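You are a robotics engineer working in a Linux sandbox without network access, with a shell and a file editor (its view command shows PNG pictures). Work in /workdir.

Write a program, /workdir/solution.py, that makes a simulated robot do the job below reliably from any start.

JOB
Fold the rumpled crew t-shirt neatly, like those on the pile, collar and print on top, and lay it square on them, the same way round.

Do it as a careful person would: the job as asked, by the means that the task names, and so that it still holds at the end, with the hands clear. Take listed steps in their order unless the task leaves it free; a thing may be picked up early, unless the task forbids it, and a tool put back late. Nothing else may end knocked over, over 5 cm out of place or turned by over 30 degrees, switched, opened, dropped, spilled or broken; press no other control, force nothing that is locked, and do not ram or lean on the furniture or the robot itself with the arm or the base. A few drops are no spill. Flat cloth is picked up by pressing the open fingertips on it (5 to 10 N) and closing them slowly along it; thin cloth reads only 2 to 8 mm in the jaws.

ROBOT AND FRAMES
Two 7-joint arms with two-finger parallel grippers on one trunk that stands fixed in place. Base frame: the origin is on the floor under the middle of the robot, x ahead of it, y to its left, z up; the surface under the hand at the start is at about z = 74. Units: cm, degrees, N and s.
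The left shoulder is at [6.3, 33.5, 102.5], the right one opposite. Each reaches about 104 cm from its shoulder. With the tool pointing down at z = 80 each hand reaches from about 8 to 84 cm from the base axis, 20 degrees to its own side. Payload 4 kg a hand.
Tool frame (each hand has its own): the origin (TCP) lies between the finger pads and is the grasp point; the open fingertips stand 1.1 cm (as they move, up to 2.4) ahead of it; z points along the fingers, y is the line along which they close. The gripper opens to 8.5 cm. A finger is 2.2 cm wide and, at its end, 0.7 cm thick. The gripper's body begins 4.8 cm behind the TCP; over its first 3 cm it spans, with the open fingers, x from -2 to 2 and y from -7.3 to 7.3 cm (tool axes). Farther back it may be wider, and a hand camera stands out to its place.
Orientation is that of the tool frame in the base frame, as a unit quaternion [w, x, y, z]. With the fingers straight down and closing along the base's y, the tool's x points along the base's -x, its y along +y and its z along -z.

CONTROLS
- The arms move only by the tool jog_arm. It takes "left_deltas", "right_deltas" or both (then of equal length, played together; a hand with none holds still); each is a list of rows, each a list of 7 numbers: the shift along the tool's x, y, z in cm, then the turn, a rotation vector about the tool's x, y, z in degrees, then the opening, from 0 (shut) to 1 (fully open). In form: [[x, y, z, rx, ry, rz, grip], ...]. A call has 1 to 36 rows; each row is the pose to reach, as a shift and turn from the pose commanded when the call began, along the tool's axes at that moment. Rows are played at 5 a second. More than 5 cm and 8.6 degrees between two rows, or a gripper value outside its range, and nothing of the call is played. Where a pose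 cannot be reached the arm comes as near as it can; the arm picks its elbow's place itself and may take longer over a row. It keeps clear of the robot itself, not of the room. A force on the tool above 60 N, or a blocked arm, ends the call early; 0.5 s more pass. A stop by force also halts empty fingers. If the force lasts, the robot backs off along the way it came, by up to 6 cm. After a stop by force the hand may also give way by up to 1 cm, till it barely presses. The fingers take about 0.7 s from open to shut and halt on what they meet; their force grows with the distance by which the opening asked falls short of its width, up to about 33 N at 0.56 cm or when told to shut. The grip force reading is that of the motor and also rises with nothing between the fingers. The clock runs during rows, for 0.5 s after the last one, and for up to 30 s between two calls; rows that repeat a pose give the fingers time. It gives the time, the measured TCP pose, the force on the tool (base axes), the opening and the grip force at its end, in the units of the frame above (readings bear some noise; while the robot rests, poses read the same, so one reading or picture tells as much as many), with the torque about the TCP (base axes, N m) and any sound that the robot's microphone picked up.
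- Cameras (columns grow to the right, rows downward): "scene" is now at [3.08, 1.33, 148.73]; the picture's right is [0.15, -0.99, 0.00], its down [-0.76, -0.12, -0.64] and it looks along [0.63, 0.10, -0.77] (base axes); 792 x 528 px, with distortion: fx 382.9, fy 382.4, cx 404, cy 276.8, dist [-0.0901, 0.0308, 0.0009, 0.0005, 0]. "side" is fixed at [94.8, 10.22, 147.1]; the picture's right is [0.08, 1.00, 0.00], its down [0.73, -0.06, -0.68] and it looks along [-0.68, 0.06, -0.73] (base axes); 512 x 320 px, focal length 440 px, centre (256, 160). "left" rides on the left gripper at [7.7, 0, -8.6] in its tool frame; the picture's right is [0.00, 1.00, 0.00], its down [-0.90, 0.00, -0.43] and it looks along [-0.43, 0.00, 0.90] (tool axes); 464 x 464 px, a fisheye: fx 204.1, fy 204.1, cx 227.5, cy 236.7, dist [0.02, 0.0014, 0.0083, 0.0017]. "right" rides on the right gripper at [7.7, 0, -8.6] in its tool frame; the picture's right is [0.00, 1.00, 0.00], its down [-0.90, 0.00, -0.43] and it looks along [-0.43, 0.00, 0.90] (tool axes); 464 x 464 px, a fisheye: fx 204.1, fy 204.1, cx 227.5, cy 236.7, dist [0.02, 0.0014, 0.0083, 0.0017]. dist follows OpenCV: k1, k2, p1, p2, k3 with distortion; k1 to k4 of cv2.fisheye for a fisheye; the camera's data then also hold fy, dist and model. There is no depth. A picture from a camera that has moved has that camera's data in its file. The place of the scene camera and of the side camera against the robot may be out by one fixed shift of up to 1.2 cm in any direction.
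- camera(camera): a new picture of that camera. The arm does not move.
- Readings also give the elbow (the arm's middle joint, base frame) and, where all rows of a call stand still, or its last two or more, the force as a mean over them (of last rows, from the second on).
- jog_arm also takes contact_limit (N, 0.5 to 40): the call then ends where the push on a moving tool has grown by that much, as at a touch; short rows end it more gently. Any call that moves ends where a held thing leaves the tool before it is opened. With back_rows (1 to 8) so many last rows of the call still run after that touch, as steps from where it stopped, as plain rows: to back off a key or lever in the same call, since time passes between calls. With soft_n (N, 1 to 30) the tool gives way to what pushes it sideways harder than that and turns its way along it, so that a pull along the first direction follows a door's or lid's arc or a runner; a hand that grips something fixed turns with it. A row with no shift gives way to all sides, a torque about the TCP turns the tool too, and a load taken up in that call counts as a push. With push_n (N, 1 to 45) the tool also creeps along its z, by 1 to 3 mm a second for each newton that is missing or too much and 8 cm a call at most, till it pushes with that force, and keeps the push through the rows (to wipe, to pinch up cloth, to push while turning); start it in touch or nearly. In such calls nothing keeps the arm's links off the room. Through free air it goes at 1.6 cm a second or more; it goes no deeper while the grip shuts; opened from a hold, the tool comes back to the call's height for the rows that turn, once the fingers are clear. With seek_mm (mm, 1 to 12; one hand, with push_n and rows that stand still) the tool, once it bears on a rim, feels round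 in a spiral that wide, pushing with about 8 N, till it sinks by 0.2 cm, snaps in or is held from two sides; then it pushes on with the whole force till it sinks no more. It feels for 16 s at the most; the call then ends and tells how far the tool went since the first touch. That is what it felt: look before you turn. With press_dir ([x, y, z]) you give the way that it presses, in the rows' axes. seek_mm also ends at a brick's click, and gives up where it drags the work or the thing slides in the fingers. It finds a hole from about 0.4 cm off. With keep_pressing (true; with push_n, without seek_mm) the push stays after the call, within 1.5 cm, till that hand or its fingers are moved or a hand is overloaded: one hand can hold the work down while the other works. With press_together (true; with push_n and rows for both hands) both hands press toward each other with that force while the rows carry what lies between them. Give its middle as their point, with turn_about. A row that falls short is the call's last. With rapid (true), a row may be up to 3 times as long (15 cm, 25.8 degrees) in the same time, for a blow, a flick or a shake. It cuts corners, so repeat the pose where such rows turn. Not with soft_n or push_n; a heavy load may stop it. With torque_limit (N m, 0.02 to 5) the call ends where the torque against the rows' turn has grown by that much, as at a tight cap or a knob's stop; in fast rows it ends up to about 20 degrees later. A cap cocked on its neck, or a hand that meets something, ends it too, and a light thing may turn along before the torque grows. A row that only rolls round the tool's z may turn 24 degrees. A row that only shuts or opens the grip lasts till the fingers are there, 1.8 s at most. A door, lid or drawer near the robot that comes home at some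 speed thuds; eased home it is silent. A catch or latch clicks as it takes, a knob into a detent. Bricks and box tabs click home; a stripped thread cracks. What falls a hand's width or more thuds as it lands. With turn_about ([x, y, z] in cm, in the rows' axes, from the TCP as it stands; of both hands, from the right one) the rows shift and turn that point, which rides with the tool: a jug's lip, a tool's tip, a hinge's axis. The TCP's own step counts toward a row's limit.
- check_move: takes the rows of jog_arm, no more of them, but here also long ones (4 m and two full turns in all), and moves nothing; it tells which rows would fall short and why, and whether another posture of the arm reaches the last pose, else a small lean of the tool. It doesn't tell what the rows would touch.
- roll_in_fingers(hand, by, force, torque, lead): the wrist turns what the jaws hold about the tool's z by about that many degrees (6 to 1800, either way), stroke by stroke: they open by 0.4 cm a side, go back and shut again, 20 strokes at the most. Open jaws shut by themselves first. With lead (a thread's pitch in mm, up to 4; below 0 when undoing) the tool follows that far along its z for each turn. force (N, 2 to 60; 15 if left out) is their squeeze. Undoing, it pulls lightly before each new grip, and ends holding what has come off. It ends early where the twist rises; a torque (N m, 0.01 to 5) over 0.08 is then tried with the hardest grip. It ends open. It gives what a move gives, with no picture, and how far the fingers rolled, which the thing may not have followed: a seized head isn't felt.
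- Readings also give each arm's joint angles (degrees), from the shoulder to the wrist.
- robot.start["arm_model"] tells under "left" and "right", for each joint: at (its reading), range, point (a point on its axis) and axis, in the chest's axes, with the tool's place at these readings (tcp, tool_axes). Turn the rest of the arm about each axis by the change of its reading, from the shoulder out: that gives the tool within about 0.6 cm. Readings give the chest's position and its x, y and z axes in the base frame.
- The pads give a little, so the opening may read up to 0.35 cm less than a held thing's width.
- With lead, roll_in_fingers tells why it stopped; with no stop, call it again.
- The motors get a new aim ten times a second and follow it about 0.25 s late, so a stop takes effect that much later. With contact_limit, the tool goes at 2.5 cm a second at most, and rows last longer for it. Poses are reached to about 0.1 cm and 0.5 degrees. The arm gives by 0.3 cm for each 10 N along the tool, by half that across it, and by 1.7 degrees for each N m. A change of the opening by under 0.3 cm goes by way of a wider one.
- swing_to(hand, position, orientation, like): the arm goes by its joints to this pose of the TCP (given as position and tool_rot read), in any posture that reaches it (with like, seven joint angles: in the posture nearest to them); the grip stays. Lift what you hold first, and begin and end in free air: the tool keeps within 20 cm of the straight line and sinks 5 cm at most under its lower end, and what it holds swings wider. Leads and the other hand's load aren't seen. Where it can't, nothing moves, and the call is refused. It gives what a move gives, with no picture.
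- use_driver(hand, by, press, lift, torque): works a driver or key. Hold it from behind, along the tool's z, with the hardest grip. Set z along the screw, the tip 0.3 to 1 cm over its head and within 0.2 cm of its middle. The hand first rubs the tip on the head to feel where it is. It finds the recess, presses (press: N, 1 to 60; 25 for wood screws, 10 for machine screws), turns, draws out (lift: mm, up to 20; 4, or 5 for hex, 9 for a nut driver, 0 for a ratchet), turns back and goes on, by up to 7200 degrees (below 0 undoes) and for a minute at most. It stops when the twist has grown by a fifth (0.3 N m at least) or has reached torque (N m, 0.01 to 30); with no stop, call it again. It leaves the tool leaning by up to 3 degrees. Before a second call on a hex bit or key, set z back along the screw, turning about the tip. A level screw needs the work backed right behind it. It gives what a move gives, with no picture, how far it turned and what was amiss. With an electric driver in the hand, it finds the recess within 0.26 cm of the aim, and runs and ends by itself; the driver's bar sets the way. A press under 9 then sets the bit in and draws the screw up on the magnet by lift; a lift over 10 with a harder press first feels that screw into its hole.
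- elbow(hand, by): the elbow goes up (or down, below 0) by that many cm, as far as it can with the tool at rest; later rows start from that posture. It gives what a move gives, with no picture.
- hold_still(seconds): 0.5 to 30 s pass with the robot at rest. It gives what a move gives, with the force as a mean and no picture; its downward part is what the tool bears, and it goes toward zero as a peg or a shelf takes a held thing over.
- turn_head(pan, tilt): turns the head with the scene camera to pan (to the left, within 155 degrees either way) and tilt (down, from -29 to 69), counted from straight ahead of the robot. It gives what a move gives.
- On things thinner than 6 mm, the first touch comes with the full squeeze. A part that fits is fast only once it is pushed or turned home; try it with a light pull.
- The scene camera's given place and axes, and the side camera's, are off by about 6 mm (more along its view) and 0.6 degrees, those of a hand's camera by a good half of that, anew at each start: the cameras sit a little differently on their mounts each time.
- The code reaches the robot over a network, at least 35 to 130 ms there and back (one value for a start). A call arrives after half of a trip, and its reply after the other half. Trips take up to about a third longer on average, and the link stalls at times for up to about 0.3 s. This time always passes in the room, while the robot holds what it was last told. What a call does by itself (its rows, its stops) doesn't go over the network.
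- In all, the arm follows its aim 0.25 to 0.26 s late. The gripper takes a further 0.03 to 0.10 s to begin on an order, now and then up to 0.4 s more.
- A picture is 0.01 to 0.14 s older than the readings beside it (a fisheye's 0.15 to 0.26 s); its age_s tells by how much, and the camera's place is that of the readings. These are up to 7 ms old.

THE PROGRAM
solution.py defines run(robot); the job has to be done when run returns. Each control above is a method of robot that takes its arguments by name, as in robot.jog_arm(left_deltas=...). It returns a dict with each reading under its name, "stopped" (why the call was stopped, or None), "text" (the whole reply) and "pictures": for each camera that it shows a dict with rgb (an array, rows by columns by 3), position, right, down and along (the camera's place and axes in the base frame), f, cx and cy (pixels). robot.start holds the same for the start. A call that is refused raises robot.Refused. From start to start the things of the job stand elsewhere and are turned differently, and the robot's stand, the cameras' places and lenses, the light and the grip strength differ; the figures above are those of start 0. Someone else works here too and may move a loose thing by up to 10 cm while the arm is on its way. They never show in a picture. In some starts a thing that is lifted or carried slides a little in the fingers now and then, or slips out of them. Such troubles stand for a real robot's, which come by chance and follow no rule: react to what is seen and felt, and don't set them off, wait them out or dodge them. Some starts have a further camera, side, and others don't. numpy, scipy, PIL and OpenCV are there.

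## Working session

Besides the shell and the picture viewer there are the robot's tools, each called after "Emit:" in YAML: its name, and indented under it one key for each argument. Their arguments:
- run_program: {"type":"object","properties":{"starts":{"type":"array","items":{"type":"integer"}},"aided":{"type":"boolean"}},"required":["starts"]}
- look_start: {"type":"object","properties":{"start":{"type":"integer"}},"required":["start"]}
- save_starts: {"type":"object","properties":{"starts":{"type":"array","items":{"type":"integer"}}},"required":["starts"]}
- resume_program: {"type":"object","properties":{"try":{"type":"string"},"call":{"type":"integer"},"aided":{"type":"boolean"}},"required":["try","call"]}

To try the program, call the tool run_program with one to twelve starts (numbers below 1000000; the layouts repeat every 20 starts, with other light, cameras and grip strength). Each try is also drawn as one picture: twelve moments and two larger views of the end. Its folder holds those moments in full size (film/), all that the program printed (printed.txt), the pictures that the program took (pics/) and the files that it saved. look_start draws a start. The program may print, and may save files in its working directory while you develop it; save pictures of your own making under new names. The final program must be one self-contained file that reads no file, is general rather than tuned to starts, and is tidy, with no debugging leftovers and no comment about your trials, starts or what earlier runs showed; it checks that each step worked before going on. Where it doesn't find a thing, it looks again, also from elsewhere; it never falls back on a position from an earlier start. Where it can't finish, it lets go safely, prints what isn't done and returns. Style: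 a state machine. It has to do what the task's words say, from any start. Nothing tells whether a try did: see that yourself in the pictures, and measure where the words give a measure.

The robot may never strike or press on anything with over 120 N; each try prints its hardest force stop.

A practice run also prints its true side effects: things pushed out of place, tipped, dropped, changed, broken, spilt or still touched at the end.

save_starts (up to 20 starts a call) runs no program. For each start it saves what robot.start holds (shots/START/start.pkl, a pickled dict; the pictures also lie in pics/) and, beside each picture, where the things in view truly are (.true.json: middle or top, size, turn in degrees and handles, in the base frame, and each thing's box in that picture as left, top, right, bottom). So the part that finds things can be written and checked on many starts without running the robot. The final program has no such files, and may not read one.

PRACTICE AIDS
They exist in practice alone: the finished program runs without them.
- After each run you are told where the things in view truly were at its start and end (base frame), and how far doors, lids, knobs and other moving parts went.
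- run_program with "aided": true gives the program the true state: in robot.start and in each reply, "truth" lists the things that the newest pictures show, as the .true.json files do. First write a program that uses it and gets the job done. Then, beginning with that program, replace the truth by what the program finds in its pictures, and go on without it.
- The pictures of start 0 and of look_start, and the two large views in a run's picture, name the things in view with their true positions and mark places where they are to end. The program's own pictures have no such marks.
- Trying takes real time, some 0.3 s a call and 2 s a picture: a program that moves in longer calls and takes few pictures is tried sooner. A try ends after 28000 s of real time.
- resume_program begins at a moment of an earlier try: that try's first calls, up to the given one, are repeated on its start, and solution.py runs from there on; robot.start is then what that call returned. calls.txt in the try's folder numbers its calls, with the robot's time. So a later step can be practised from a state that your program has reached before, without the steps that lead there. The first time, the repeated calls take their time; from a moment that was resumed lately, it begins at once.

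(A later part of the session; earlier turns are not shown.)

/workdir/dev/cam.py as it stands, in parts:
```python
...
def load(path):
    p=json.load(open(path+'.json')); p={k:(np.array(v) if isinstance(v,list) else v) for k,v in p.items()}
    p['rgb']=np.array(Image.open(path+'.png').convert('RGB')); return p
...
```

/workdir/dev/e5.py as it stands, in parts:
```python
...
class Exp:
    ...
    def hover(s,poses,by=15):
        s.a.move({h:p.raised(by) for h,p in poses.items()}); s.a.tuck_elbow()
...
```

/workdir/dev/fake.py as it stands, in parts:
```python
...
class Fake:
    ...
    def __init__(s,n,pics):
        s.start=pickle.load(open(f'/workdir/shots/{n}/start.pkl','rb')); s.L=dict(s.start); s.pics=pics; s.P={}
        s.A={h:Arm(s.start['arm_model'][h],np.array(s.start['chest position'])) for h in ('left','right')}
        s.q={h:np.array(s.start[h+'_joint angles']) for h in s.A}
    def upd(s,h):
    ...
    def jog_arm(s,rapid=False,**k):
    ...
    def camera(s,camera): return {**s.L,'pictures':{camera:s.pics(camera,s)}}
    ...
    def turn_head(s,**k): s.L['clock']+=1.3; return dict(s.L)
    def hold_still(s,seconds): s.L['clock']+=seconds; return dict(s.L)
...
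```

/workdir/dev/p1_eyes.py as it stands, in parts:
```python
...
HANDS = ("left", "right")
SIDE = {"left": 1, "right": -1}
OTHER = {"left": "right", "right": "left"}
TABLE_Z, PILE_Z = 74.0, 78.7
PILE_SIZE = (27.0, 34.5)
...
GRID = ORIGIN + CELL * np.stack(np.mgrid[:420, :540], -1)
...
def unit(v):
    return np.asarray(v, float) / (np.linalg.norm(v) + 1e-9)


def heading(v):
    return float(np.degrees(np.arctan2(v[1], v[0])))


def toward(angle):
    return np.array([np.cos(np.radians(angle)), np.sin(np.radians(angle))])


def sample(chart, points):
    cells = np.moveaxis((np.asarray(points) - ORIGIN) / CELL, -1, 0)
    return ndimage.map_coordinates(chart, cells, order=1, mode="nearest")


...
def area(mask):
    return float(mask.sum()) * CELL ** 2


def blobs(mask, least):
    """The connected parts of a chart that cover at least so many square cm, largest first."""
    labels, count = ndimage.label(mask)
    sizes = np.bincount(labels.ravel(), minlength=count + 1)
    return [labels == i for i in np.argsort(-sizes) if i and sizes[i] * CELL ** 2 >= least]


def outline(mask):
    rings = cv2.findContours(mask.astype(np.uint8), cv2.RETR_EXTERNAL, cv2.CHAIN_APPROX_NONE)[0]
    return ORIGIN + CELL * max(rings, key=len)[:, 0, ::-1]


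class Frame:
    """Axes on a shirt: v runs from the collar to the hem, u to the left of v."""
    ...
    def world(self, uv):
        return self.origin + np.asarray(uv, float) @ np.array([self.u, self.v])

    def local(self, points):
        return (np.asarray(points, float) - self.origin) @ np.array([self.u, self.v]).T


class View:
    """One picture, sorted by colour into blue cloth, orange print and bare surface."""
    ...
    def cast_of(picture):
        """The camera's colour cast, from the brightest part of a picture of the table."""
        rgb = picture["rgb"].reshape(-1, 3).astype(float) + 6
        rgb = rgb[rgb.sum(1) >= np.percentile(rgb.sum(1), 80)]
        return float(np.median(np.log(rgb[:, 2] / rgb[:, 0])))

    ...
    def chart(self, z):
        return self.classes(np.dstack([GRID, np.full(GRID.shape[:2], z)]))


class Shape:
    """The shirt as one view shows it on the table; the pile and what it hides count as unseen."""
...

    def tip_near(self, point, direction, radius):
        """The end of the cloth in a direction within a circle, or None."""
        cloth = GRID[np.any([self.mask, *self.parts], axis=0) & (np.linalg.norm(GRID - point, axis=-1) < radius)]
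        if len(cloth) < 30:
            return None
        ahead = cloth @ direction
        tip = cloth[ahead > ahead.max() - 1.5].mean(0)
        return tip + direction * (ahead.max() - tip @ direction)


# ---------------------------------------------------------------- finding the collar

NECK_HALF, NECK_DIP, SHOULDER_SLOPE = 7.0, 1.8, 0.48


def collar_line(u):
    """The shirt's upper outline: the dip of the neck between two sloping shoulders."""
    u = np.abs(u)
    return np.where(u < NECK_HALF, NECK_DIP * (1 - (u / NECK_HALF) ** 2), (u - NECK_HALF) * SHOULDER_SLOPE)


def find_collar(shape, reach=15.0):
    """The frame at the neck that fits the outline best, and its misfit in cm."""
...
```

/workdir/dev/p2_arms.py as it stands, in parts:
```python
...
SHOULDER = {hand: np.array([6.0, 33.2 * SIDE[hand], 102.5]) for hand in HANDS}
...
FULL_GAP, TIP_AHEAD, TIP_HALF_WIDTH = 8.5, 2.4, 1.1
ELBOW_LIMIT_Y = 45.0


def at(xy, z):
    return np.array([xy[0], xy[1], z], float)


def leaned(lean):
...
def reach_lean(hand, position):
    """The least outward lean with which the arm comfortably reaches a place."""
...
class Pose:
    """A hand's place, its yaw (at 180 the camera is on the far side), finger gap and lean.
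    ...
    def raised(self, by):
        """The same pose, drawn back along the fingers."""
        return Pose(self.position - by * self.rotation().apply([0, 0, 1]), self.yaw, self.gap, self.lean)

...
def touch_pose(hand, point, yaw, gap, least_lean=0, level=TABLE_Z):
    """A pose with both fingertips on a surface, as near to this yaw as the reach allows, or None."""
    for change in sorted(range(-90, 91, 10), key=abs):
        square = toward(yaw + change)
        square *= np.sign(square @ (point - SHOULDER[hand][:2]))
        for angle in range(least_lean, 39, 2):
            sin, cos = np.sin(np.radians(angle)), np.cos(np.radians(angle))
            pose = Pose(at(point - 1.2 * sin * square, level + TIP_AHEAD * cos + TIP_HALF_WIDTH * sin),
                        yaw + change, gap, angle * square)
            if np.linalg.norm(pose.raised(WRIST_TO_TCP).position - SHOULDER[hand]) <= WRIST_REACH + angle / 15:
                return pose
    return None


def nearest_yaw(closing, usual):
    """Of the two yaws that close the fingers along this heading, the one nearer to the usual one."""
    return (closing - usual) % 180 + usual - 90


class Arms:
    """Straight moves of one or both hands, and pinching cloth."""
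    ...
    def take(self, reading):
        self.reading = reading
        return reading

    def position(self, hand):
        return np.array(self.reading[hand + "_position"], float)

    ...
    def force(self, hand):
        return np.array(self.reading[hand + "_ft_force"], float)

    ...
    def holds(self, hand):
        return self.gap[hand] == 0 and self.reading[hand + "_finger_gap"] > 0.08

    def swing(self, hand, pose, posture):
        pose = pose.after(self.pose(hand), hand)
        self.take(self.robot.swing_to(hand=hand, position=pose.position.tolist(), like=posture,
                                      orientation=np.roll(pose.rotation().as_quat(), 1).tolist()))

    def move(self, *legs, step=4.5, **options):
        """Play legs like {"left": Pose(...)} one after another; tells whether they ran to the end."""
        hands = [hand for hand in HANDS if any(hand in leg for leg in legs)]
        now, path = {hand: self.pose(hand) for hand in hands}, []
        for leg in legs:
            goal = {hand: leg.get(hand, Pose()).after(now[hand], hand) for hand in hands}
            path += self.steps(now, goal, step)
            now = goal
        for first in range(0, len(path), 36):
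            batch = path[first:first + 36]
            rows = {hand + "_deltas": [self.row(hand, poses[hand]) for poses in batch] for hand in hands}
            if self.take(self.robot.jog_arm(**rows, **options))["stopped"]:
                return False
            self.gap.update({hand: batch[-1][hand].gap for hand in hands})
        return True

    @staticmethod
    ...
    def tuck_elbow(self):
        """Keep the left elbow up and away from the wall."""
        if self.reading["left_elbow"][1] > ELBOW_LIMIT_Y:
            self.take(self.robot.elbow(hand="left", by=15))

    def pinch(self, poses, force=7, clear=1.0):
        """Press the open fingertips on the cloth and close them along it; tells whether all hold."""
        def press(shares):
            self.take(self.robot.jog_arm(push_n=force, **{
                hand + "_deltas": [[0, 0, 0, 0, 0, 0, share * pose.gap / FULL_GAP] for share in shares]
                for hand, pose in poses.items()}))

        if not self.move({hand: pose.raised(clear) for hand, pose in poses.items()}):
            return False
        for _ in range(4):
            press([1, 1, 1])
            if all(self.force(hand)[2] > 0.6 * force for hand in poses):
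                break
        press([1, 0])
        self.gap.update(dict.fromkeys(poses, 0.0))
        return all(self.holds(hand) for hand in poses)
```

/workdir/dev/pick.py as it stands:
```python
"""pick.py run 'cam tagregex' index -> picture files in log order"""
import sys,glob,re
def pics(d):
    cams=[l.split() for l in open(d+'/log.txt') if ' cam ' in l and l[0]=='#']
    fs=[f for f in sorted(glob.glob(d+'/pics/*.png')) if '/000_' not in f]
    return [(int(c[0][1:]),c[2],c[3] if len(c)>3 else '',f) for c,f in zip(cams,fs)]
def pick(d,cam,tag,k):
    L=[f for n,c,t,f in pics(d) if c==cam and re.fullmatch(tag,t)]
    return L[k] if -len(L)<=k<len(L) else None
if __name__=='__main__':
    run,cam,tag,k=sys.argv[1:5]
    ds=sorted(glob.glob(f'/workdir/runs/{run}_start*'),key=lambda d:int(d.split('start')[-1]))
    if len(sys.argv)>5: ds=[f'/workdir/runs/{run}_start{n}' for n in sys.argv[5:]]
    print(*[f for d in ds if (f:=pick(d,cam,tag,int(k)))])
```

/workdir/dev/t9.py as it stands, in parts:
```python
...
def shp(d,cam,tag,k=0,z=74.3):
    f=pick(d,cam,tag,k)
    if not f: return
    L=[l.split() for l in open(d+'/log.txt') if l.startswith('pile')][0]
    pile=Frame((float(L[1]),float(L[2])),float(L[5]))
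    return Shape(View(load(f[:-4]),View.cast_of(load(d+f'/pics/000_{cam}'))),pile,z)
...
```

View /tmp/b.png

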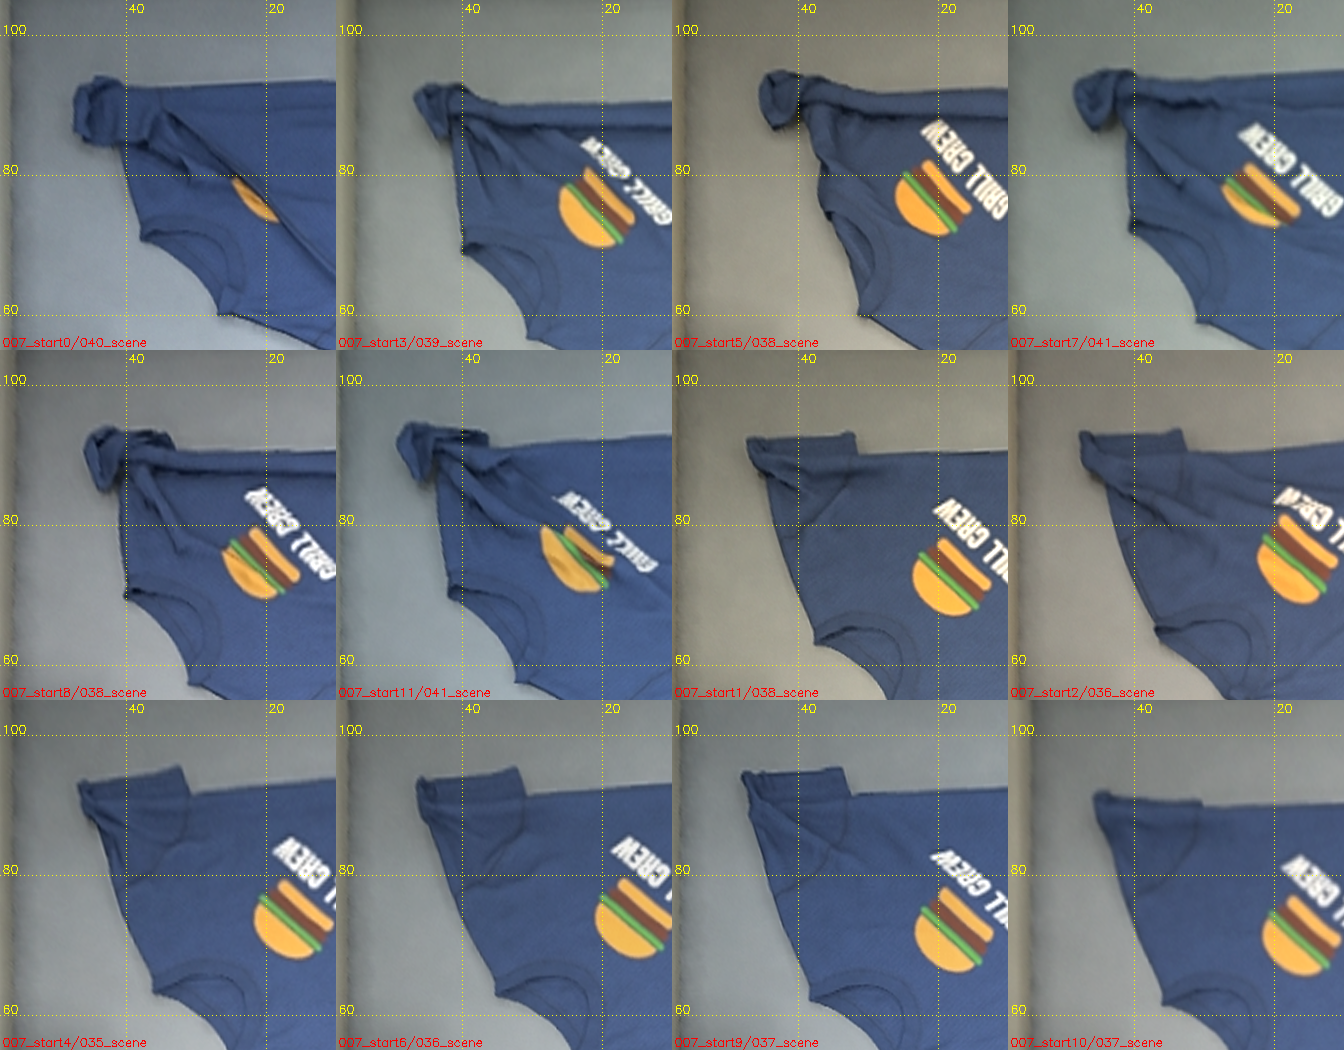

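View /tmp/a.png

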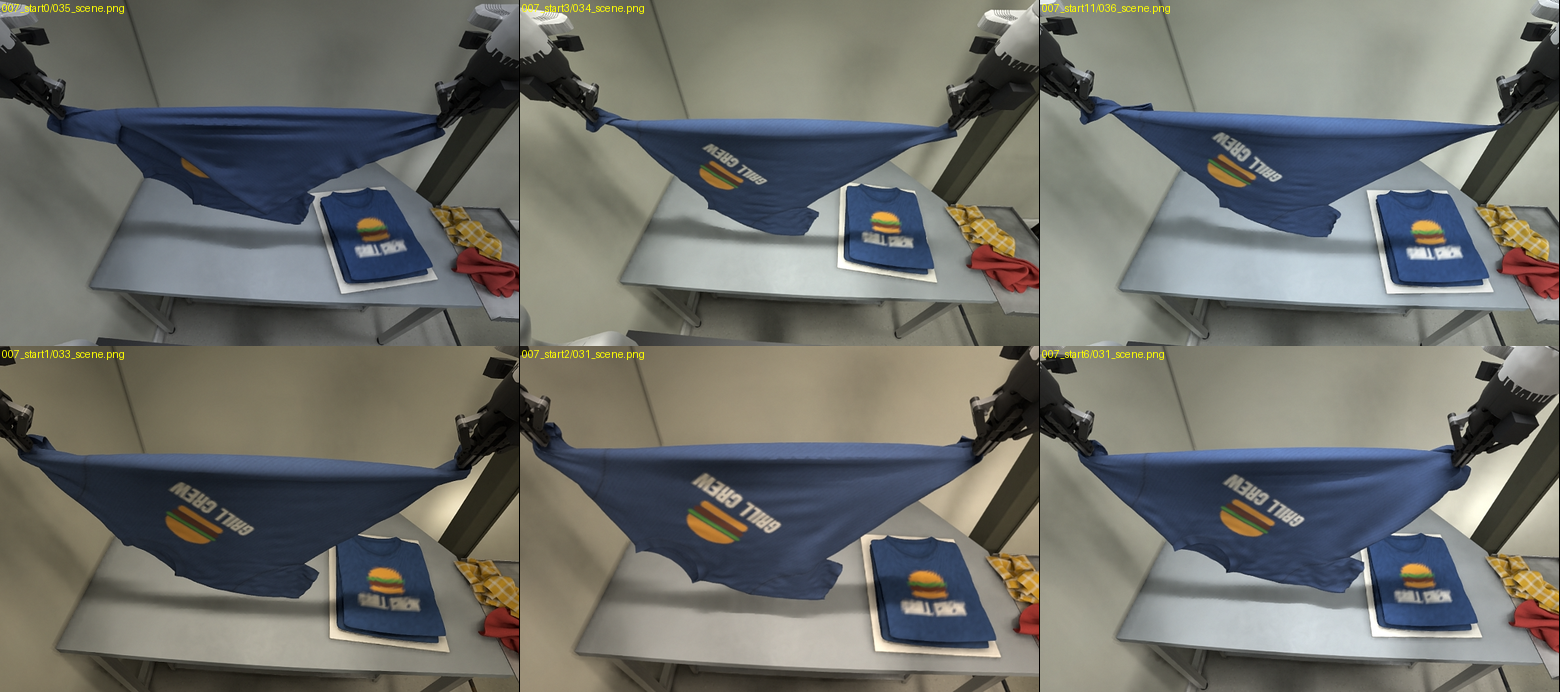

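```bash
cd /workdir/dev; grep -n -A28 'def stage1' e4.py | cut -c1-230; grep -n -A8 'def pinch_tip' e4.py; cat mk4.py; for n in 0 3 5 7 8 11; do echo $n $(grep -m1 ^heap ../runs/006_start$n/log.txt); grep -m3 'press<' ../runs/006_start$n/log.txt | tail -1 | cut -c1-230; done; grep ' cam ' ../runs/006_start3/log.txt | head -14
```

```text
46:    def stage1(s):
47-        a=s.a
48-        views=[s.look(c) for c in('scene',*HANDS)]
49-        low,high=(np.all([Shape(v,s.pile,TABLE_Z+z).mask for v in views],0) for z in(.3,7))
50-        c=GRID[high if area(high)>30 else low].mean(0); P=GRID[low]; p=P[np.argmax(np.linalg.norm(P-c,axis=1))]; d=unit(p-c); log('heap',c,p)
51-        h,o='right','left'
52-        if not s.pinch_tip(h,p,d,1.5): return log('first pinch missed')
53-        for k in range(4):
54-            top=np.array([54,14 if h=='right' else 8,150.])
55-            a.move({h:Pose(at(a.position(h),95))},{h:Pose(top,180+20*SIDE[o]),o:Pose(PARK[o].position,180,4)},{h:Pose(at([56,-18 if h=='right' else 40],119),180)})
56-            sh=s.shape(); d=np.array([0,SIDE[o]*1.]); P=GRID[np.any(sh.parts,axis=0)&(GRID[...,0]<76)]; p=P[np.argmax(P@d)]
57-            d=unit(unit(p-P[np.linalg.norm(P-p,axis=1)<6].mean(0))+d)
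58-            if not s.pinch_tip(o,p,d,1.2): return log('second pinch missed')
59-            span=np.linalg.norm(a.position(h)-a.position(o))
60-            def line(span): return abreast(54,min(14,45-span/2),126,span,(180,180))
61-            a.move({o:Pose(at(a.position(o),90))},line(span))
62-            def pull(): return (a.force('right')[1]-a.force('left')[1])/2
63-            while pull()<2.2 and span<78 and a.holds('left') and a.holds('right'):
64-                span+=np.clip(66-span,3.5,6); a.move(line(span))
65-            log('span',span,pull())
66-            if span>=73.5: break
67-            s.release([h],6); a.move({h:PARK[h]}); h,o=o,h
68-        span-=max(0,pull()-1.2)*.8; y=50-span/2
69-        a.tuck_elbow()
70-        a.move(abreast(52,y-3,116,span),abreast(84,y,82,span),abreast(90,y,77.5,span))
71-        s.release(HANDS,5); s.park(); return True
72-    def work(s):
73-        a=s.a; V=s.V
74-        for h in HANDS: a.swing(h,PARK[h],POST[h])
33:    def pinch_tip(s,h,p,d,inset,gap=4.):
34-        yaw=nearest_yaw(heading(d),180+heading(p-SHOULDER[h][:2]))
35-        s.hover({h:touch_pose(h,p,yaw,gap)})
36-        q=s.shape(h,TABLE_Z+1).tip_near(p,d,5); log('tip',p,q)
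37-        return s.a.pinch({h:touch_pose(h,q-inset*d,yaw,gap)})
38-    def pinch_pair(s,far,T,gap):
39-        s.hover({h:touch_pose(h,p,yaw,gap) for h,(p,yaw) in T.items()})
40-        poses={h:touch_pose(h,p+s.shift(h,far,p),yaw,gap) for h,(p,yaw) in T.items()}
41-        ok=s.a.pinch(poses); log('pair',ok,[(p.position.round(1).tolist(),round(p.yaw)) for p in poses.values()]); return ok
import pickle
V={}
A,B,C,D=(12.5,6.,90,4.5),(11,4.8,0,6),(12,5.,45,5),(10,7.5,90,3.5)
spec=[(0,22,A,0),(1,22,B,0),(2,22,C,0),(3,22,D,0),(4,22,A,1),(5,22,B,1),(6,22,C,1),(7,20,A,0),(8,24,A,0),(9,24,B,0),(10,20,C,0),(11,22,D,1)]
for n,U,pin,hem in spec:
    f=pickle.load(open(f'../shots/{n}/start.pkl','rb'))['pictures']['scene']['f']; assert f not in V
    V[f]=dict(n=n,U=U,pin=pin,hem=hem)
open('../solution.py','w').write(''.join(open(x).read() for x in('p1_eyes.py','p2_arms.py','devhooks.py','e4.py'))+f'\nVARIANTS={V}\n')
0 heap [57.62, 15.02] [51.5, 0.75]
#18 jog_a t=37.8 real=299 press<pinch<pinch_tip<stage1 | l [52.4, 18.3, 76.9] F[-0.5, 0.8, 5.9] gap 4.0 q[12, 44, -7, 97, 7, 38, -37] | r [56.2, -17.8, 118.7] F[-0.2, -0.1, -1.2] gap 0.36 q[7, 26, -20, 49, 10, 97, -22] ey=27  
3 heap [57.21, 14.19] [51.25, 0.5]
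#13 jog_a t=26.6 real=121 press<pinch<pinch_tip<stage1 | l [48.0, 40.0, 124.0] F[0.0, 0.4, 0.9] gap 8.54 q[-17, 5, -9, 67, 1, 91, 8] | r [51.4, 2.0, 76.7] F[0.6, 1.2, 6.8] gap 0.36 q[28, 53, -16, 78, 16, 49, -73] ey=35  
5 heap [57.51, 14.28] [52.0, 1.0]
#18 jog_a t=40.1 real=351 press<pinch<pinch_tip<stage1 | l [52.5, 18.7, 77.1] F[-0.3, -0.1, 0.6] gap 3.95 q[12, 44, -6, 97, 7, 38, -40] | r [56.1, -18.2, 118.8] F[-0.2, -0.7, -0.3] gap 0.34 q[6, 25, -20, 49, 9, 97, -21] ey=27  
7 heap [57.19, 15.39] [51.75, 2.0]
#13 jog_a t=27.7 real=120 press<pinch<pinch_tip<stage1 | l [47.9, 40.0, 124.0] F[0.4, 0.7, -0.2] gap 8.54 q[-10, 5, -1, 67, 0, 91, 9] | r [52.1, 2.0, 76.8] F[1.1, 1.8, 7.8] gap 0.4 q[29, 54, -15, 76, 16, 50, -70] ey=34  
8 heap [57.79, 14.76] [52.0, 1.5]
#18 jog_a t=40.4 real=304 press<pinch<pinch_tip<stage1 | l [50.8, 22.0, 76.8] F[-0.8, 0.1, 3.2] gap 3.99 q[9, 42, -6, 103, 7, 34, -32] | r [56.3, -18.1, 118.5] F[0.0, -0.3, -0.2] gap 0.36 q[6, 25, -21, 49, 10, 96, -21] ey=29  
11 heap [57.35, 15.5] [51.25, 1.75]
#13 jog_a t=33.6 real=201 press<pinch<pinch_tip<stage1 | l [48.0, 40.0, 124.0] F[0.1, -1.1, 0.2] gap 8.53 q[-12, 5, -3, 67, 0, 91, 9] | r [52.2, 2.4, 76.8] F[0.7, 1.3, 7.1] gap 0.48 q[29, 54, -15, 75, 16, 51, -72] ey=35  
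#4 cam right find_pile
#5 cam scene stage1
#6 cam left stage1
#7 cam right stage1
#9 cam right shape<pinch_tip<stage1
#15 cam scene shape<stage1
#17 cam left shape<pinch_tip<stage1
#31 cam scene shape
#33 cam left shape<shift<pinch_pair
#34 cam right shape<shift<pinch_pair
```

```bash
cd /workdir/dev; cp p1_eyes.py p1_v5.py; cp p2_arms.py p2_v5.py
python3 - <<'E'
s=open('p1_eyes.py').read()
s=s.replace('''    def tip_near(self, point, direction, radius):
        """The end of the cloth in a direction within a circle, or None."""
        cloth = GRID[np.any([self.mask, *self.parts], axis=0) & (np.linalg.norm(GRID - point, axis=-1) < radius)]
        if len(cloth) < 30:
            return None
        ahead = cloth @ direction
        tip = cloth[ahead > ahead.max() - 1.5].mean(0)
        return tip + direction * (ahead.max() - tip @ direction)
''','''    def cloth_near(self, point, radius):
        return GRID[np.any([self.mask, *self.parts], axis=0) & (np.linalg.norm(GRID - point, axis=-1) < radius)]

    def tip_near(self, point, direction, radius=5.5):
        """The end of the cloth in a direction, or None if it does not end within this circle."""
        cloth = self.cloth_near(point, radius)
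        if len(cloth) < 30:
            return None
        ahead = cloth @ direction
        tip = cloth[ahead > ahead.max() - 1.5].mean(0)
        tip += direction * (ahead.max() - tip @ direction)
        return tip if (tip - point) @ direction < radius - 0.5 else None

    def edge_near(self, point, inward, reach=3.0):
        """Where a line through a point enters the cloth, or None."""
        line = point + np.arange(-reach, reach, 0.1)[:, None] * inward
        inside = sample(self.depth, line) > 0
        return line[np.argmax(inside)] if inside.any() and not inside[0] else None

    def drift_from(self, other, point):
        """The shift that lays another view's outline on this one round a point, or None if they differ."""
        edge = self.edge[(np.linalg.norm(self.edge - point, axis=1) < 20) & (sample(other.unseen, self.edge) < 0.3)]
        if len(edge) < 20:
            return None
        fit = optimize.least_squares(lambda shift: np.r_[sample(other.depth, edge - shift) - 0.15, 0.3 * shift],
                                     [0.01, 0.01], loss="cauchy", f_scale=0.5)
        return fit.x if np.mean(np.abs(fit.fun[:-2]) < 0.6) > 0.6 else None
''')
s=s.replace('''# ---------------------------------------------------------------- finding the collar

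NECK_HALF, NECK_DIP, SHOULDER_SLOPE = 7.0, 1.8, 0.48
''','''# ---------------------------------------------------------------- reading the shirt and the pile

NECK_HALF, NECK_DIP, SHOULDER_SLOPE = 7.0, 1.8, 0.48
SHIRT_LENGTH, PRINT_V, PRINT_AREA = 65.0, 20.0, 55.0
''')
s+='''

def find_fold(shape, angle):
    """The frame of a shirt folded in half, with v about along this heading, and its length; or None."""
    if area(shape.print) < 0.7 * PRINT_AREA:
        return None
    middle = GRID[shape.print].mean(0)
    for _ in range(2):
        uv = Frame(middle, angle).local(shape.edge)
        uv = uv[(np.abs(uv[:, 0]) < 17) & (uv[:, 1] > 0)]
        if len(uv) < 60:
            return None
        slope, beyond = np.polyfit(uv[:, 0], uv[:, 1], 1)
        angle -= np.degrees(np.arctan(slope))
    if np.std(uv[:, 1] - slope * uv[:, 0]) > 0.9:
        return None
    return Frame(middle - PRINT_V * toward(angle), angle), PRINT_V + beyond + 0.15


def find_stack(view, z=PILE_Z):
    """The pile's frame (at its middle), its width and length and its print; or None."""
    cloth, orange, _ = view.chart(z)
    for mask in blobs(cloth, 600):
        centre, sides, angle = cv2.minAreaRect(outline(mask).astype(np.float32))
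        if area(mask & orange) < 0.5 * PRINT_AREA or area(mask) < 0.85 * sides[0] * sides[1]:
            continue
        frame = Frame(centre, angle if sides[0] > sides[1] else angle + 90)
        if frame.local(GRID[mask & orange].mean(0))[1] < 0:
            frame = Frame(centre, frame.angle + 180)
        if np.allclose(sorted(sides), PILE_SIZE, atol=3.5):
            return Frame(centre, frame.angle % 360)
    return None
'''
s=s.replace('''    """The pile's frame (at its middle), its width and length and its print; or None."""''','''    """The frame at the middle of the pile of folded shirts, or None."""''')
open('p1_eyes.py','w').write(s)

s=open('p2_arms.py').read()
s=s.replace('''ELBOW_LIMIT_Y = 45.0

''','''ELBOW_LIMIT_Y = 45.0


class Trouble(Exception):
    """A step did not work out."""

''')
s=s.replace('''    """A pose with both fingertips on a surface, as near to this yaw as the reach allows, or None."""''','''    """A pose with both fingertips on a surface, as near to this yaw as the reach allows."""''')
s=s.replace('''                return pose
    return None
''','''                return pose
    raise Trouble("the cloth is out of reach")
''')
s=s.replace('''one after another; tells whether they ran to the end."""''','''one after another."""''')
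s=s.replace('''            if self.take(self.robot.jog_arm(**rows, **options))["stopped"]:
                return False
            self.gap.update({hand: batch[-1][hand].gap for hand in hands})
        return True
''','''            self.jog(**rows)
            self.gap.update({hand: batch[-1][hand].gap for hand in hands})

    def jog(self, **arguments):
        if self.take(self.robot.jog_arm(**arguments))["stopped"]:
            raise Trouble(self.reading["stopped"])
''')
s=s.replace("def move(self, *legs, step=4.5, **options):","def move(self, *legs, step=4.5):")
s=s[:s.index('    def pinch(self')]
s+='''    def hover(self, poses):
        self.move({hand: pose.raised(15) for hand, pose in poses.items()})
        self.tuck_elbow()

    def pinch(self, poses, force=7):
        """Press the open fingertips on the cloth and close them along it."""
        def press(shares):
            self.jog(push_n=force, **{
                hand + "_deltas": [[0, 0, 0, 0, 0, 0, share * pose.gap / FULL_GAP] for share in shares]
                for hand, pose in poses.items()})

        self.move({hand: pose.raised(1) for hand, pose in poses.items()})
        for _ in range(4):
            press([1, 1, 1])
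            if all(self.force(hand)[2] > 0.6 * force for hand in poses):
                break
        self.gap.update(dict.fromkeys(poses, 0.0))
        press([1, 0])
        self.check_hold(*poses)

    def check_hold(self, *hands):
        for hand in hands:
            if not self.holds(hand):
                raise Trouble(f"the {hand} hand is empty")

    def release(self, *hands, gap=4.0):
        """Open the fingers and draw them back."""
        opened = {hand: Pose(gap=gap) for hand in hands}
        poses = {hand: self.pose(hand) for hand in hands}
        self.move(opened, opened, {hand: Pose(pose.raised(12 if pose.position[2] < 100 else 0).position, lean=pose.lean)
                                   for hand, pose in poses.items()})


class Line:
    """The line of cloth between both hands. It faces a heading, with the left hand on its left."""

    def __init__(self, arms, yaws, stretch):
        left, right = (arms.pose(hand).raised(-TIP_AHEAD).position for hand in HANDS)
        self.arms, self.yaws = arms, yaws
        self.span, self.centre = np.linalg.norm(left - right) + stretch, (left + right) / 2
        self.angle = (heading(left - right) + 90) % 360 - 180
        self.splay = dict.fromkeys(HANDS, np.zeros(2))
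        self.slant = 0.0

    def leg(self, centre, angle, tilt=0):
        """Both poses for a place of the line, with the fingers tilted toward its heading."""
        leg = {}
        for hand in HANDS:
            tips = centre + SIDE[hand] * at(self.span / 2 * toward(angle + 90), self.slant / 2)
            lean = reach_lean(hand, tips) + tilt * toward(angle) + self.splay[hand]
            leg[hand] = Pose(tips, self.yaws[hand] + angle, None, lean).raised(TIP_AHEAD)
        return leg

    def carry(self, centre, angle):
        count = int(abs(angle - self.angle) / 20) + 1
        self.arms.move(*[self.leg(self.centre + share * (centre - self.centre), self.angle + share * (angle - self.angle))
                         for share in np.arange(1, count + 1) / count])
        self.centre, self.angle = np.array(centre, float), angle
        self.arms.check_hold(*HANDS)

    def lift(self, z):
        self.carry(at(self.centre, z), self.angle)

    def lay(self, origin, path, step=3.0):
        """Follow a path of (ahead, up, tilt) from an origin, in the upright plane along the heading."""
        self.arms.move(*[self.leg(origin + at(ahead * toward(self.angle), up), self.angle, tilt)
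                         for ahead, up, tilt in path], step=step)
'''
open('p2_arms.py','w').write(s)
E
cat > p3_job.py <<'E'


# ---------------------------------------------------------------- the job

PARK = {"left": Pose((48, 40, 124), 180), "right": Pose((50, -37, 120), 180)}
POSTURE = {"left": [-12, 8, -3, 68, 0, 100, 0], "right": [-50, 22, -45, 70, 15, 95, -10]}
INWARD_YAW = {"left": 270, "right": 90}
MOST_SPREADS, MOST_TROUBLES = 6, 10

SHOULDER_U = 22.0
FOLD_CENTRE, FOLD_ANGLE = np.array([58.0, 17.0, TABLE_Z]), 40.0
FOLD_PATH = [(-18, 63, 0), (-13, 55, 0), (11, 45, 0), (17, 30, 0), (15, 26, 0), (-10, 5, 0), (-12, 1.5, 0)]
SIDE_U, SIDE_GAP, SIDE_INSET, SIDE_STRETCH, ALL_LAYERS = 13.5, 6.0, 2.5, 0.0, 0.39
PILE_PATH = [(7, 47, 0), (-14, 29, 0), (-12, 26, 0), (10, 7, -30), (13.5, 2.5, -30)]
TURN_FROM, LEFT_YAW, SLANT, LEFT_SPLAY = -180, 90, 0.0, (0, -12)


class Job:
    """A state machine: every state does one step and returns the next state, or None at the end."""

    def __init__(self, robot):
        self.robot, self.arms = robot, Arms(robot)
        self.cast = {name: View.cast_of(picture) for name, picture in robot.start["pictures"].items()}
        self.pile = self.shape = self.plan = None
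        self.corner_side = None
        self.spreads = self.troubles = 0

    def run(self):
        state = self.get_ready
        while state:
            print(state.__name__.replace("_", " "))
            try:
                state = state()
            except (Trouble, self.robot.Refused) as trouble:
                print("  trouble:", trouble)
                self.troubles += 1
                if state == self.give_up:
                    return
                state = self.recover if self.troubles <= MOST_TROUBLES else self.give_up

    # ---- shared steps

    def look(self, camera):
        reply = self.arms.take(self.robot.camera(camera=camera))
        return View(reply["pictures"][camera], self.cast[camera])

    def see_shirt(self, camera, z=TABLE_Z + 0.3):
        return Shape(self.look(camera), self.pile, z)

    def park(self):
        self.arms.move(PARK)
        for hand in HANDS:
            if np.abs(np.subtract(self.arms.reading[hand + "_joint angles"], POSTURE[hand])[:3]).max() > 55:
                self.arms.swing(hand, PARK[hand], POSTURE[hand])
        self.arms.tuck_elbow()

    def locate_pile(self):
        """Look for the pile with the right hand's camera, if need be from other places."""
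        for shift in ((0, 0, 0), (6, 12, 6), (-6, -6, 6)):
            if any(shift):
                self.arms.move({"right": Pose(np.add(PARK["right"].position, shift))})
            pile = find_stack(self.look("right"))
            if pile:
                self.pile = pile
                return
        raise Trouble("the pile is not in sight")

    def pinch_tip(self, hand, point, direction, yaw):
        """Pinch a corner of the cloth, after a close look at it."""
        self.arms.hover({hand: touch_pose(hand, point, yaw, 4.0)})
        tip = self.see_shirt(hand, TABLE_Z + 1).tip_near(point, direction)
        if tip is None:
            raise Trouble("the corner is not where it was seen")
        self.arms.pinch({hand: touch_pose(hand, tip - 1.4 * direction, yaw, 4.0)})

    def aim(self, grips, gap):
        """Bring both hands over their (point, yaw, least lean) and correct the points by a close look."""
        self.arms.hover({hand: touch_pose(hand, point, yaw, gap, lean) for hand, (point, yaw, lean) in grips.items()})
        drifts = {hand: self.see_shirt(hand).drift_from(self.shape, grips[hand][0]) for hand in HANDS}
        if all(drift is None for drift in drifts.values()):
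            raise Trouble("the shirt is not where it was seen")
        return {hand: touch_pose(hand, point + drifts[OTHER[hand] if drifts[hand] is None else hand], yaw, gap, lean)
                for hand, (point, yaw, lean) in grips.items()}

    def trail_onto_table(self, hand):
        """Lift the shirt clear by one hand and lay it out long, so that a corner points to the right."""
        self.arms.move({hand: Pose(at(self.arms.position(hand), max(100, self.arms.position(hand)[2])))},
                       {hand: Pose((54, 10 if hand == "left" else 0, 149), 180)},
                       {hand: Pose((60, 42 if hand == "left" else 25, 84))})
        self.arms.release(hand)
        self.corner_side = toward(-90)

    # ---- states

    def get_ready(self):
        for hand in HANDS:
            self.arms.swing(hand, PARK[hand], POSTURE[hand])
        self.arms.take(self.robot.turn_head(pan=3, tilt=46))
        self.locate_pile()
        return self.survey

    def survey(self):
        """See how far the shirt has got, and choose the next step."""
        self.park()
        self.shape = self.see_shirt("scene")
        if area(self.shape.mask) < 150:
            return self.fetch_from_pile
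        self.plan = self.side_fold_plan()
        if self.plan:
            return self.fold_sides_onto_pile
        self.plan = self.shoulder_plan()
        if self.plan:
            return self.fold_in_half
        return self.spread if self.spreads < MOST_SPREADS else self.give_up

    def spread(self):
        """Hold the shirt taut by two opposite corners and drape it over the table."""
        arms = self.arms
        self.spreads += 1
        point, direction = self.choose_corner()
        turn = (90 - heading(direction) - TURN_FROM) % 360 + TURN_FROM
        yaw = np.clip(180 - turn, 15, 300)
        self.pinch_tip("left", point, direction, yaw)
        yaws = {"left": np.clip(yaw + turn, 150, 210), "right": 180}
        arms.move({"left": Pose(at(arms.position("left"), 95))},
                  {"left": Pose((52, 12, 150), yaws["left"]), "right": Pose(gap=4)}, {"left": Pose((60, 43, 119))})
        arms.check_hold("left")

        shape = self.see_shirt("scene")
        trail = shape.cloth_near([52, 0], 28)
        if len(trail) < 30:
            raise Trouble("the shirt does not hang by a corner")
        point = trail[np.argmin(trail[:, 1])]
        direction = unit(unit(point - shape.cloth_near(point, 6).mean(0)) + toward(-90))
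        self.pinch_tip("right", point, direction, nearest_yaw(heading(direction), 200))

        def across(span, x=46, z=126):
            return {hand: Pose((x, min(12, 45 - span / 2) + SIDE[hand] * span / 2, z), yaws[hand]) for hand in HANDS}

        def pull():
            return (arms.force("right")[1] - arms.force("left")[1]) / 2

        span = np.linalg.norm(arms.position("left") - arms.position("right"))
        arms.move({"right": Pose(at(arms.position("right"), 90))}, across(span))
        while pull() < 2.2 and span < 76:
            arms.check_hold(*HANDS)
            span += np.clip(66 - span, 3.5, 6)
            arms.move(across(span))
        span -= 0.8 * max(0.0, pull() - 1.2)
        arms.tuck_elbow()
        self.corner_side = toward(180)
        arms.move(across(span, 40, 124), across(span, 82, 85), across(span, 88, 77.5))
        arms.release(*HANDS, gap=5)
        return self.survey

    def fold_in_half(self):
        """Lift the shirt by its shoulders, lay the lower half down and fold the upper half back over it."""
        self.arms.pinch(self.aim(self.plan, 3.5))
        line = Line(self.arms, {"left": 260, "right": 100}, stretch=-0.5)
        line.lift(98)
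        line.carry(at((56, 14), 137), 0)
        ahead, up, _ = FOLD_PATH[0]
        line.carry(FOLD_CENTRE + at(ahead * toward(FOLD_ANGLE), up), FOLD_ANGLE)
        self.corner_side = toward(FOLD_ANGLE + 90)
        line.lay(FOLD_CENTRE, FOLD_PATH[1:], step=3.2)
        self.arms.release(*HANDS, gap=3.5)
        return self.survey

    def fold_sides_onto_pile(self):
        """Lift the shirt along one side fold, so that this side hangs behind; lay the other side down first."""
        grips, off_middle = self.plan
        self.locate_pile()
        self.arms.pinch(self.aim(grips, SIDE_GAP), force=9)
        line = Line(self.arms, {"left": LEFT_YAW, "right": 95}, stretch=SIDE_STRETCH)
        line.splay["right"] = 15 * toward(50)
        line.lift(96)
        line.splay, line.slant = {"left": np.array(LEFT_SPLAY), "right": 8 * toward(90)}, SLANT
        line.carry(at((58, 12), 128), 10)
        origin, angle = at(self.pile.world([0, off_middle]), PILE_Z), self.pile.angle - 90
        line.carry(at((54, -4), 131), 70)
        line.carry(origin + at(9 * toward(angle), 52), angle)
        self.arms.take(self.robot.hold_still(seconds=1.0))
        line.lay(origin, PILE_PATH)
        self.arms.release(*HANDS, gap=3.5)
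        return self.inspect

    def inspect(self):
        self.park()
        self.look("right")
        print("done")

    def fetch_from_pile(self):
        return self.give_up

    def recover(self):
        """Put down whatever is still held, and start again from a fresh look."""
        arms = self.arms
        aloft = [hand for hand in HANDS if arms.holds(hand) and arms.position(hand)[2] > TABLE_Z + 14][:1]
        free = [hand for hand in HANDS if hand not in aloft]
        arms.release(*free)
        if aloft:
            arms.move({hand: PARK[hand] for hand in free})
            self.trail_onto_table(aloft[0])
        return self.survey if self.pile else self.get_ready

    def give_up(self):
        print("NOT DONE: the shirt is not folded and lying square on the pile")
        self.arms.release(*HANDS)
        self.arms.move(PARK)

    # ---- reading the shirt's state

    def choose_corner(self):
        """A corner for the left hand to take, and the direction in which it points."""
        mask, side = self.shape.mask, self.corner_side
        if side is None:
            views = [self.look(camera) for camera in ("scene", *HANDS)]
            foot, crown = (np.all([Shape(view, self.pile, TABLE_Z + z).mask for view in views], axis=0) for z in (0.3, 7))
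            mask = foot if area(foot) > 0.4 * area(mask) else mask
            middle = GRID[crown if area(crown) > 30 else mask].mean(0)
        cloth = GRID[mask & (GRID[..., 0] > 32) & (GRID[..., 1] < 48)]
        cloth = cloth[np.linalg.norm(cloth - SHOULDER["left"][:2], axis=1) < 86]
        if not len(cloth):
            raise Trouble("the shirt is out of reach")
        if side is None:
            point = cloth[np.argmax(np.linalg.norm(cloth - middle, axis=1))]
            return point, unit(point - middle)
        point = cloth[np.argmax(cloth @ side)]
        return point, unit(unit(point - self.shape.cloth_near(point, 6).mean(0)) + side)

    def shoulder_plan(self):
        """Where to pinch the shoulders, if the shirt lies open with its print up; else None."""
        shape = self.shape
        if area(shape.mask) < 1400 or area(shape.print) < 0.15 * PRINT_AREA:
            return None
        frame, misfit = find_collar(shape)
        if misfit > 0.55 or not -100 < frame.angle < 45:
            return None
        if np.linalg.norm(frame.local(GRID[shape.print].mean(0)) - [0, PRINT_V]) > 6:
            return None
        grips = {}
        for hand in HANDS:
            inward = frame.angle - SIDE[hand] * 26
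            seam = shape.edge_near(frame.world([SIDE[hand] * SHOULDER_U, collar_line(SHOULDER_U)]), toward(inward))
            if seam is None:
                return None
            grips[hand] = (seam + 1.2 * toward(inward), INWARD_YAW[hand] + inward, 0)
        return grips

    def side_fold_plan(self):
        """Where to pinch a side fold and how far that is off the shirt's middle, if it lies folded in half."""
        fold = find_fold(self.shape, FOLD_ANGLE)
        if fold is None:
            return None
        frame, length = fold
        if abs(length - PILE_SIZE[1]) > 5 or abs(frame.angle - FOLD_ANGLE) > 15:
            return None
        first, last = max(8.0, 2 * length - SHIRT_LENGTH + 4), length - SIDE_INSET
        grips = {"left": (frame.world([-SIDE_U, last]), frame.angle, 0),
                 "right": (frame.world([-SIDE_U, first]), frame.angle + 12, 20)}
        return grips, (first + last - length) / 2


def run(robot):
    Job(robot).run()
E
cat > t11.py <<'E'
exec(open('t9.py').read().split("if __name__")[0])
exec(open('p2_arms.py').read()); exec(open('p3_job.py').read())
import time
for n in range(12):
    d=f'/workdir/runs/007_start{n}'
    v=View(load(pick(d,'right','find_pile',0)[:-4]),View.cast_of(load(d+'/pics/000_right')))
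    F=find_stack(v); print(n,F.origin.round(1),round(F.angle,1))
    J=Job.__new__(Job)
    for tag in('stage1','shape','shape<J'):
        J.shape=shp(d,'scene',tag)
        if J.shape is None: continue
        f=find_fold(J.shape,40); t=time.time()
        print('   ',tag,round(area(J.shape.mask)),f and (f[0].origin.round(1),round(f[0].angle,1),round(f[1],1)),bool(J.side_fold_plan()),{h:g[0].round(1).tolist() for h,g in (J.shoulder_plan() or {}).items()},round(time.time()-t,1))
E
python3 t11.py
```

```text
0 [ 54.3 -33.6] 190.0
    stage1 534 None False {} 0.0
    shape 2006 None False {} 0.1
    shape<J 1503 (array([44.6,  4.7]), 44.3, np.float64(35.2)) True {} 0.1
1 [ 55.3 -33.6] 176.4
    stage1 444 None False {} 0.0
    shape 2246 (array([52.1, 19.9]), -4.0, np.float64(40.5)) False {'left': [78.9, 41.7], 'right': [48.4, 10.8]} 0.1
    shape<J 1758 (array([43.2,  5.5]), 41.9, np.float64(34.3)) True {} 0.1
2 [ 53.6 -37.4] 179.4
    stage1 464 None False {} 0.0
    shape 2242 None False {'left': [79.5, 41.5], 'right': [50.5, 10.3]} 0.2
    shape<J 1735 (array([47.2,  5.5]), 42.6, np.float64(32.1)) True {} 0.1
3 [ 55.8 -33.3] 172.9
    stage1 521 None False {} 0.0
    shape 2027 None False {'left': [84.8, 40.7], 'right': [50.9, 15.1]} 0.1
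4 [ 55.8 -33.8] 169.7
    stage1 457 None False {} 0.0
    shape 2434 None False {'left': [79.0, 40.7], 'right': [49.7, 8.9]} 0.1
    shape<J 1824 (array([44.2,  5.5]), 40.9, np.float64(33.6)) True {} 0.1
5 [ 51.4 -38. ] 180.6
    stage1 515 None False {} 0.0
    shape 1954 None False {} 0.2
6 [ 55.4 -31.7] 181.7
    stage1 460 None False {} 0.0
    shape 2401 None False {'left': [78.2, 40.5], 'right': [49.6, 7.6]} 0.2
    shape<J 1822 (array([45.1,  3.8]), 41.5, np.float64(33.8)) True {} 0.1
7 [ 54.1 -31.6] 175.6
    stage1 543 None False {} 0.0
    shape 2113 None False {} 0.2
    shape<J 1698 None False {} 0.0
8 [ 55.3 -37.2] 184.8
    stage1 520 None False {} 0.0
    shape 2027 None False {'left': [85.4, 42.4], 'right': [50.9, 15.9]} 0.2
    shape<J 753 None False {} 0.0
9 [ 53.5 -34.2] 178.9
    stage1 472 None False {} 0.0
    shape 2508 None False {'left': [77.6, 42.4], 'right': [47.7, 11.2]} 0.2
    shape<J 1813 (array([43.4,  5.7]), 40.2, np.float64(35.9)) True {} 0.1
10 [ 53.8 -39. ] 174.3
    stage1 447 None False {} 0.0
    shape 2358 (array([50.7, 16.9]), -1.0, np.float64(40.7)) False {'left': [77.2, 40.3], 'right': [47.0, 9.2]} 0.2
    shape<J 1849 (array([42.9,  5. ]), 40.1, np.float64(33.5)) True {} 0.2
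11 [ 53.2 -37.3] 183.4
    stage1 539 None False {} 0.0
    shape 2095 None False {'left': [85.6, 42.7], 'right': [51.8, 16.9]} 0.1
    shape<J 1803 (array([42.8,  6.7]), 41.7, np.float64(34.5)) True {} 0.1
```

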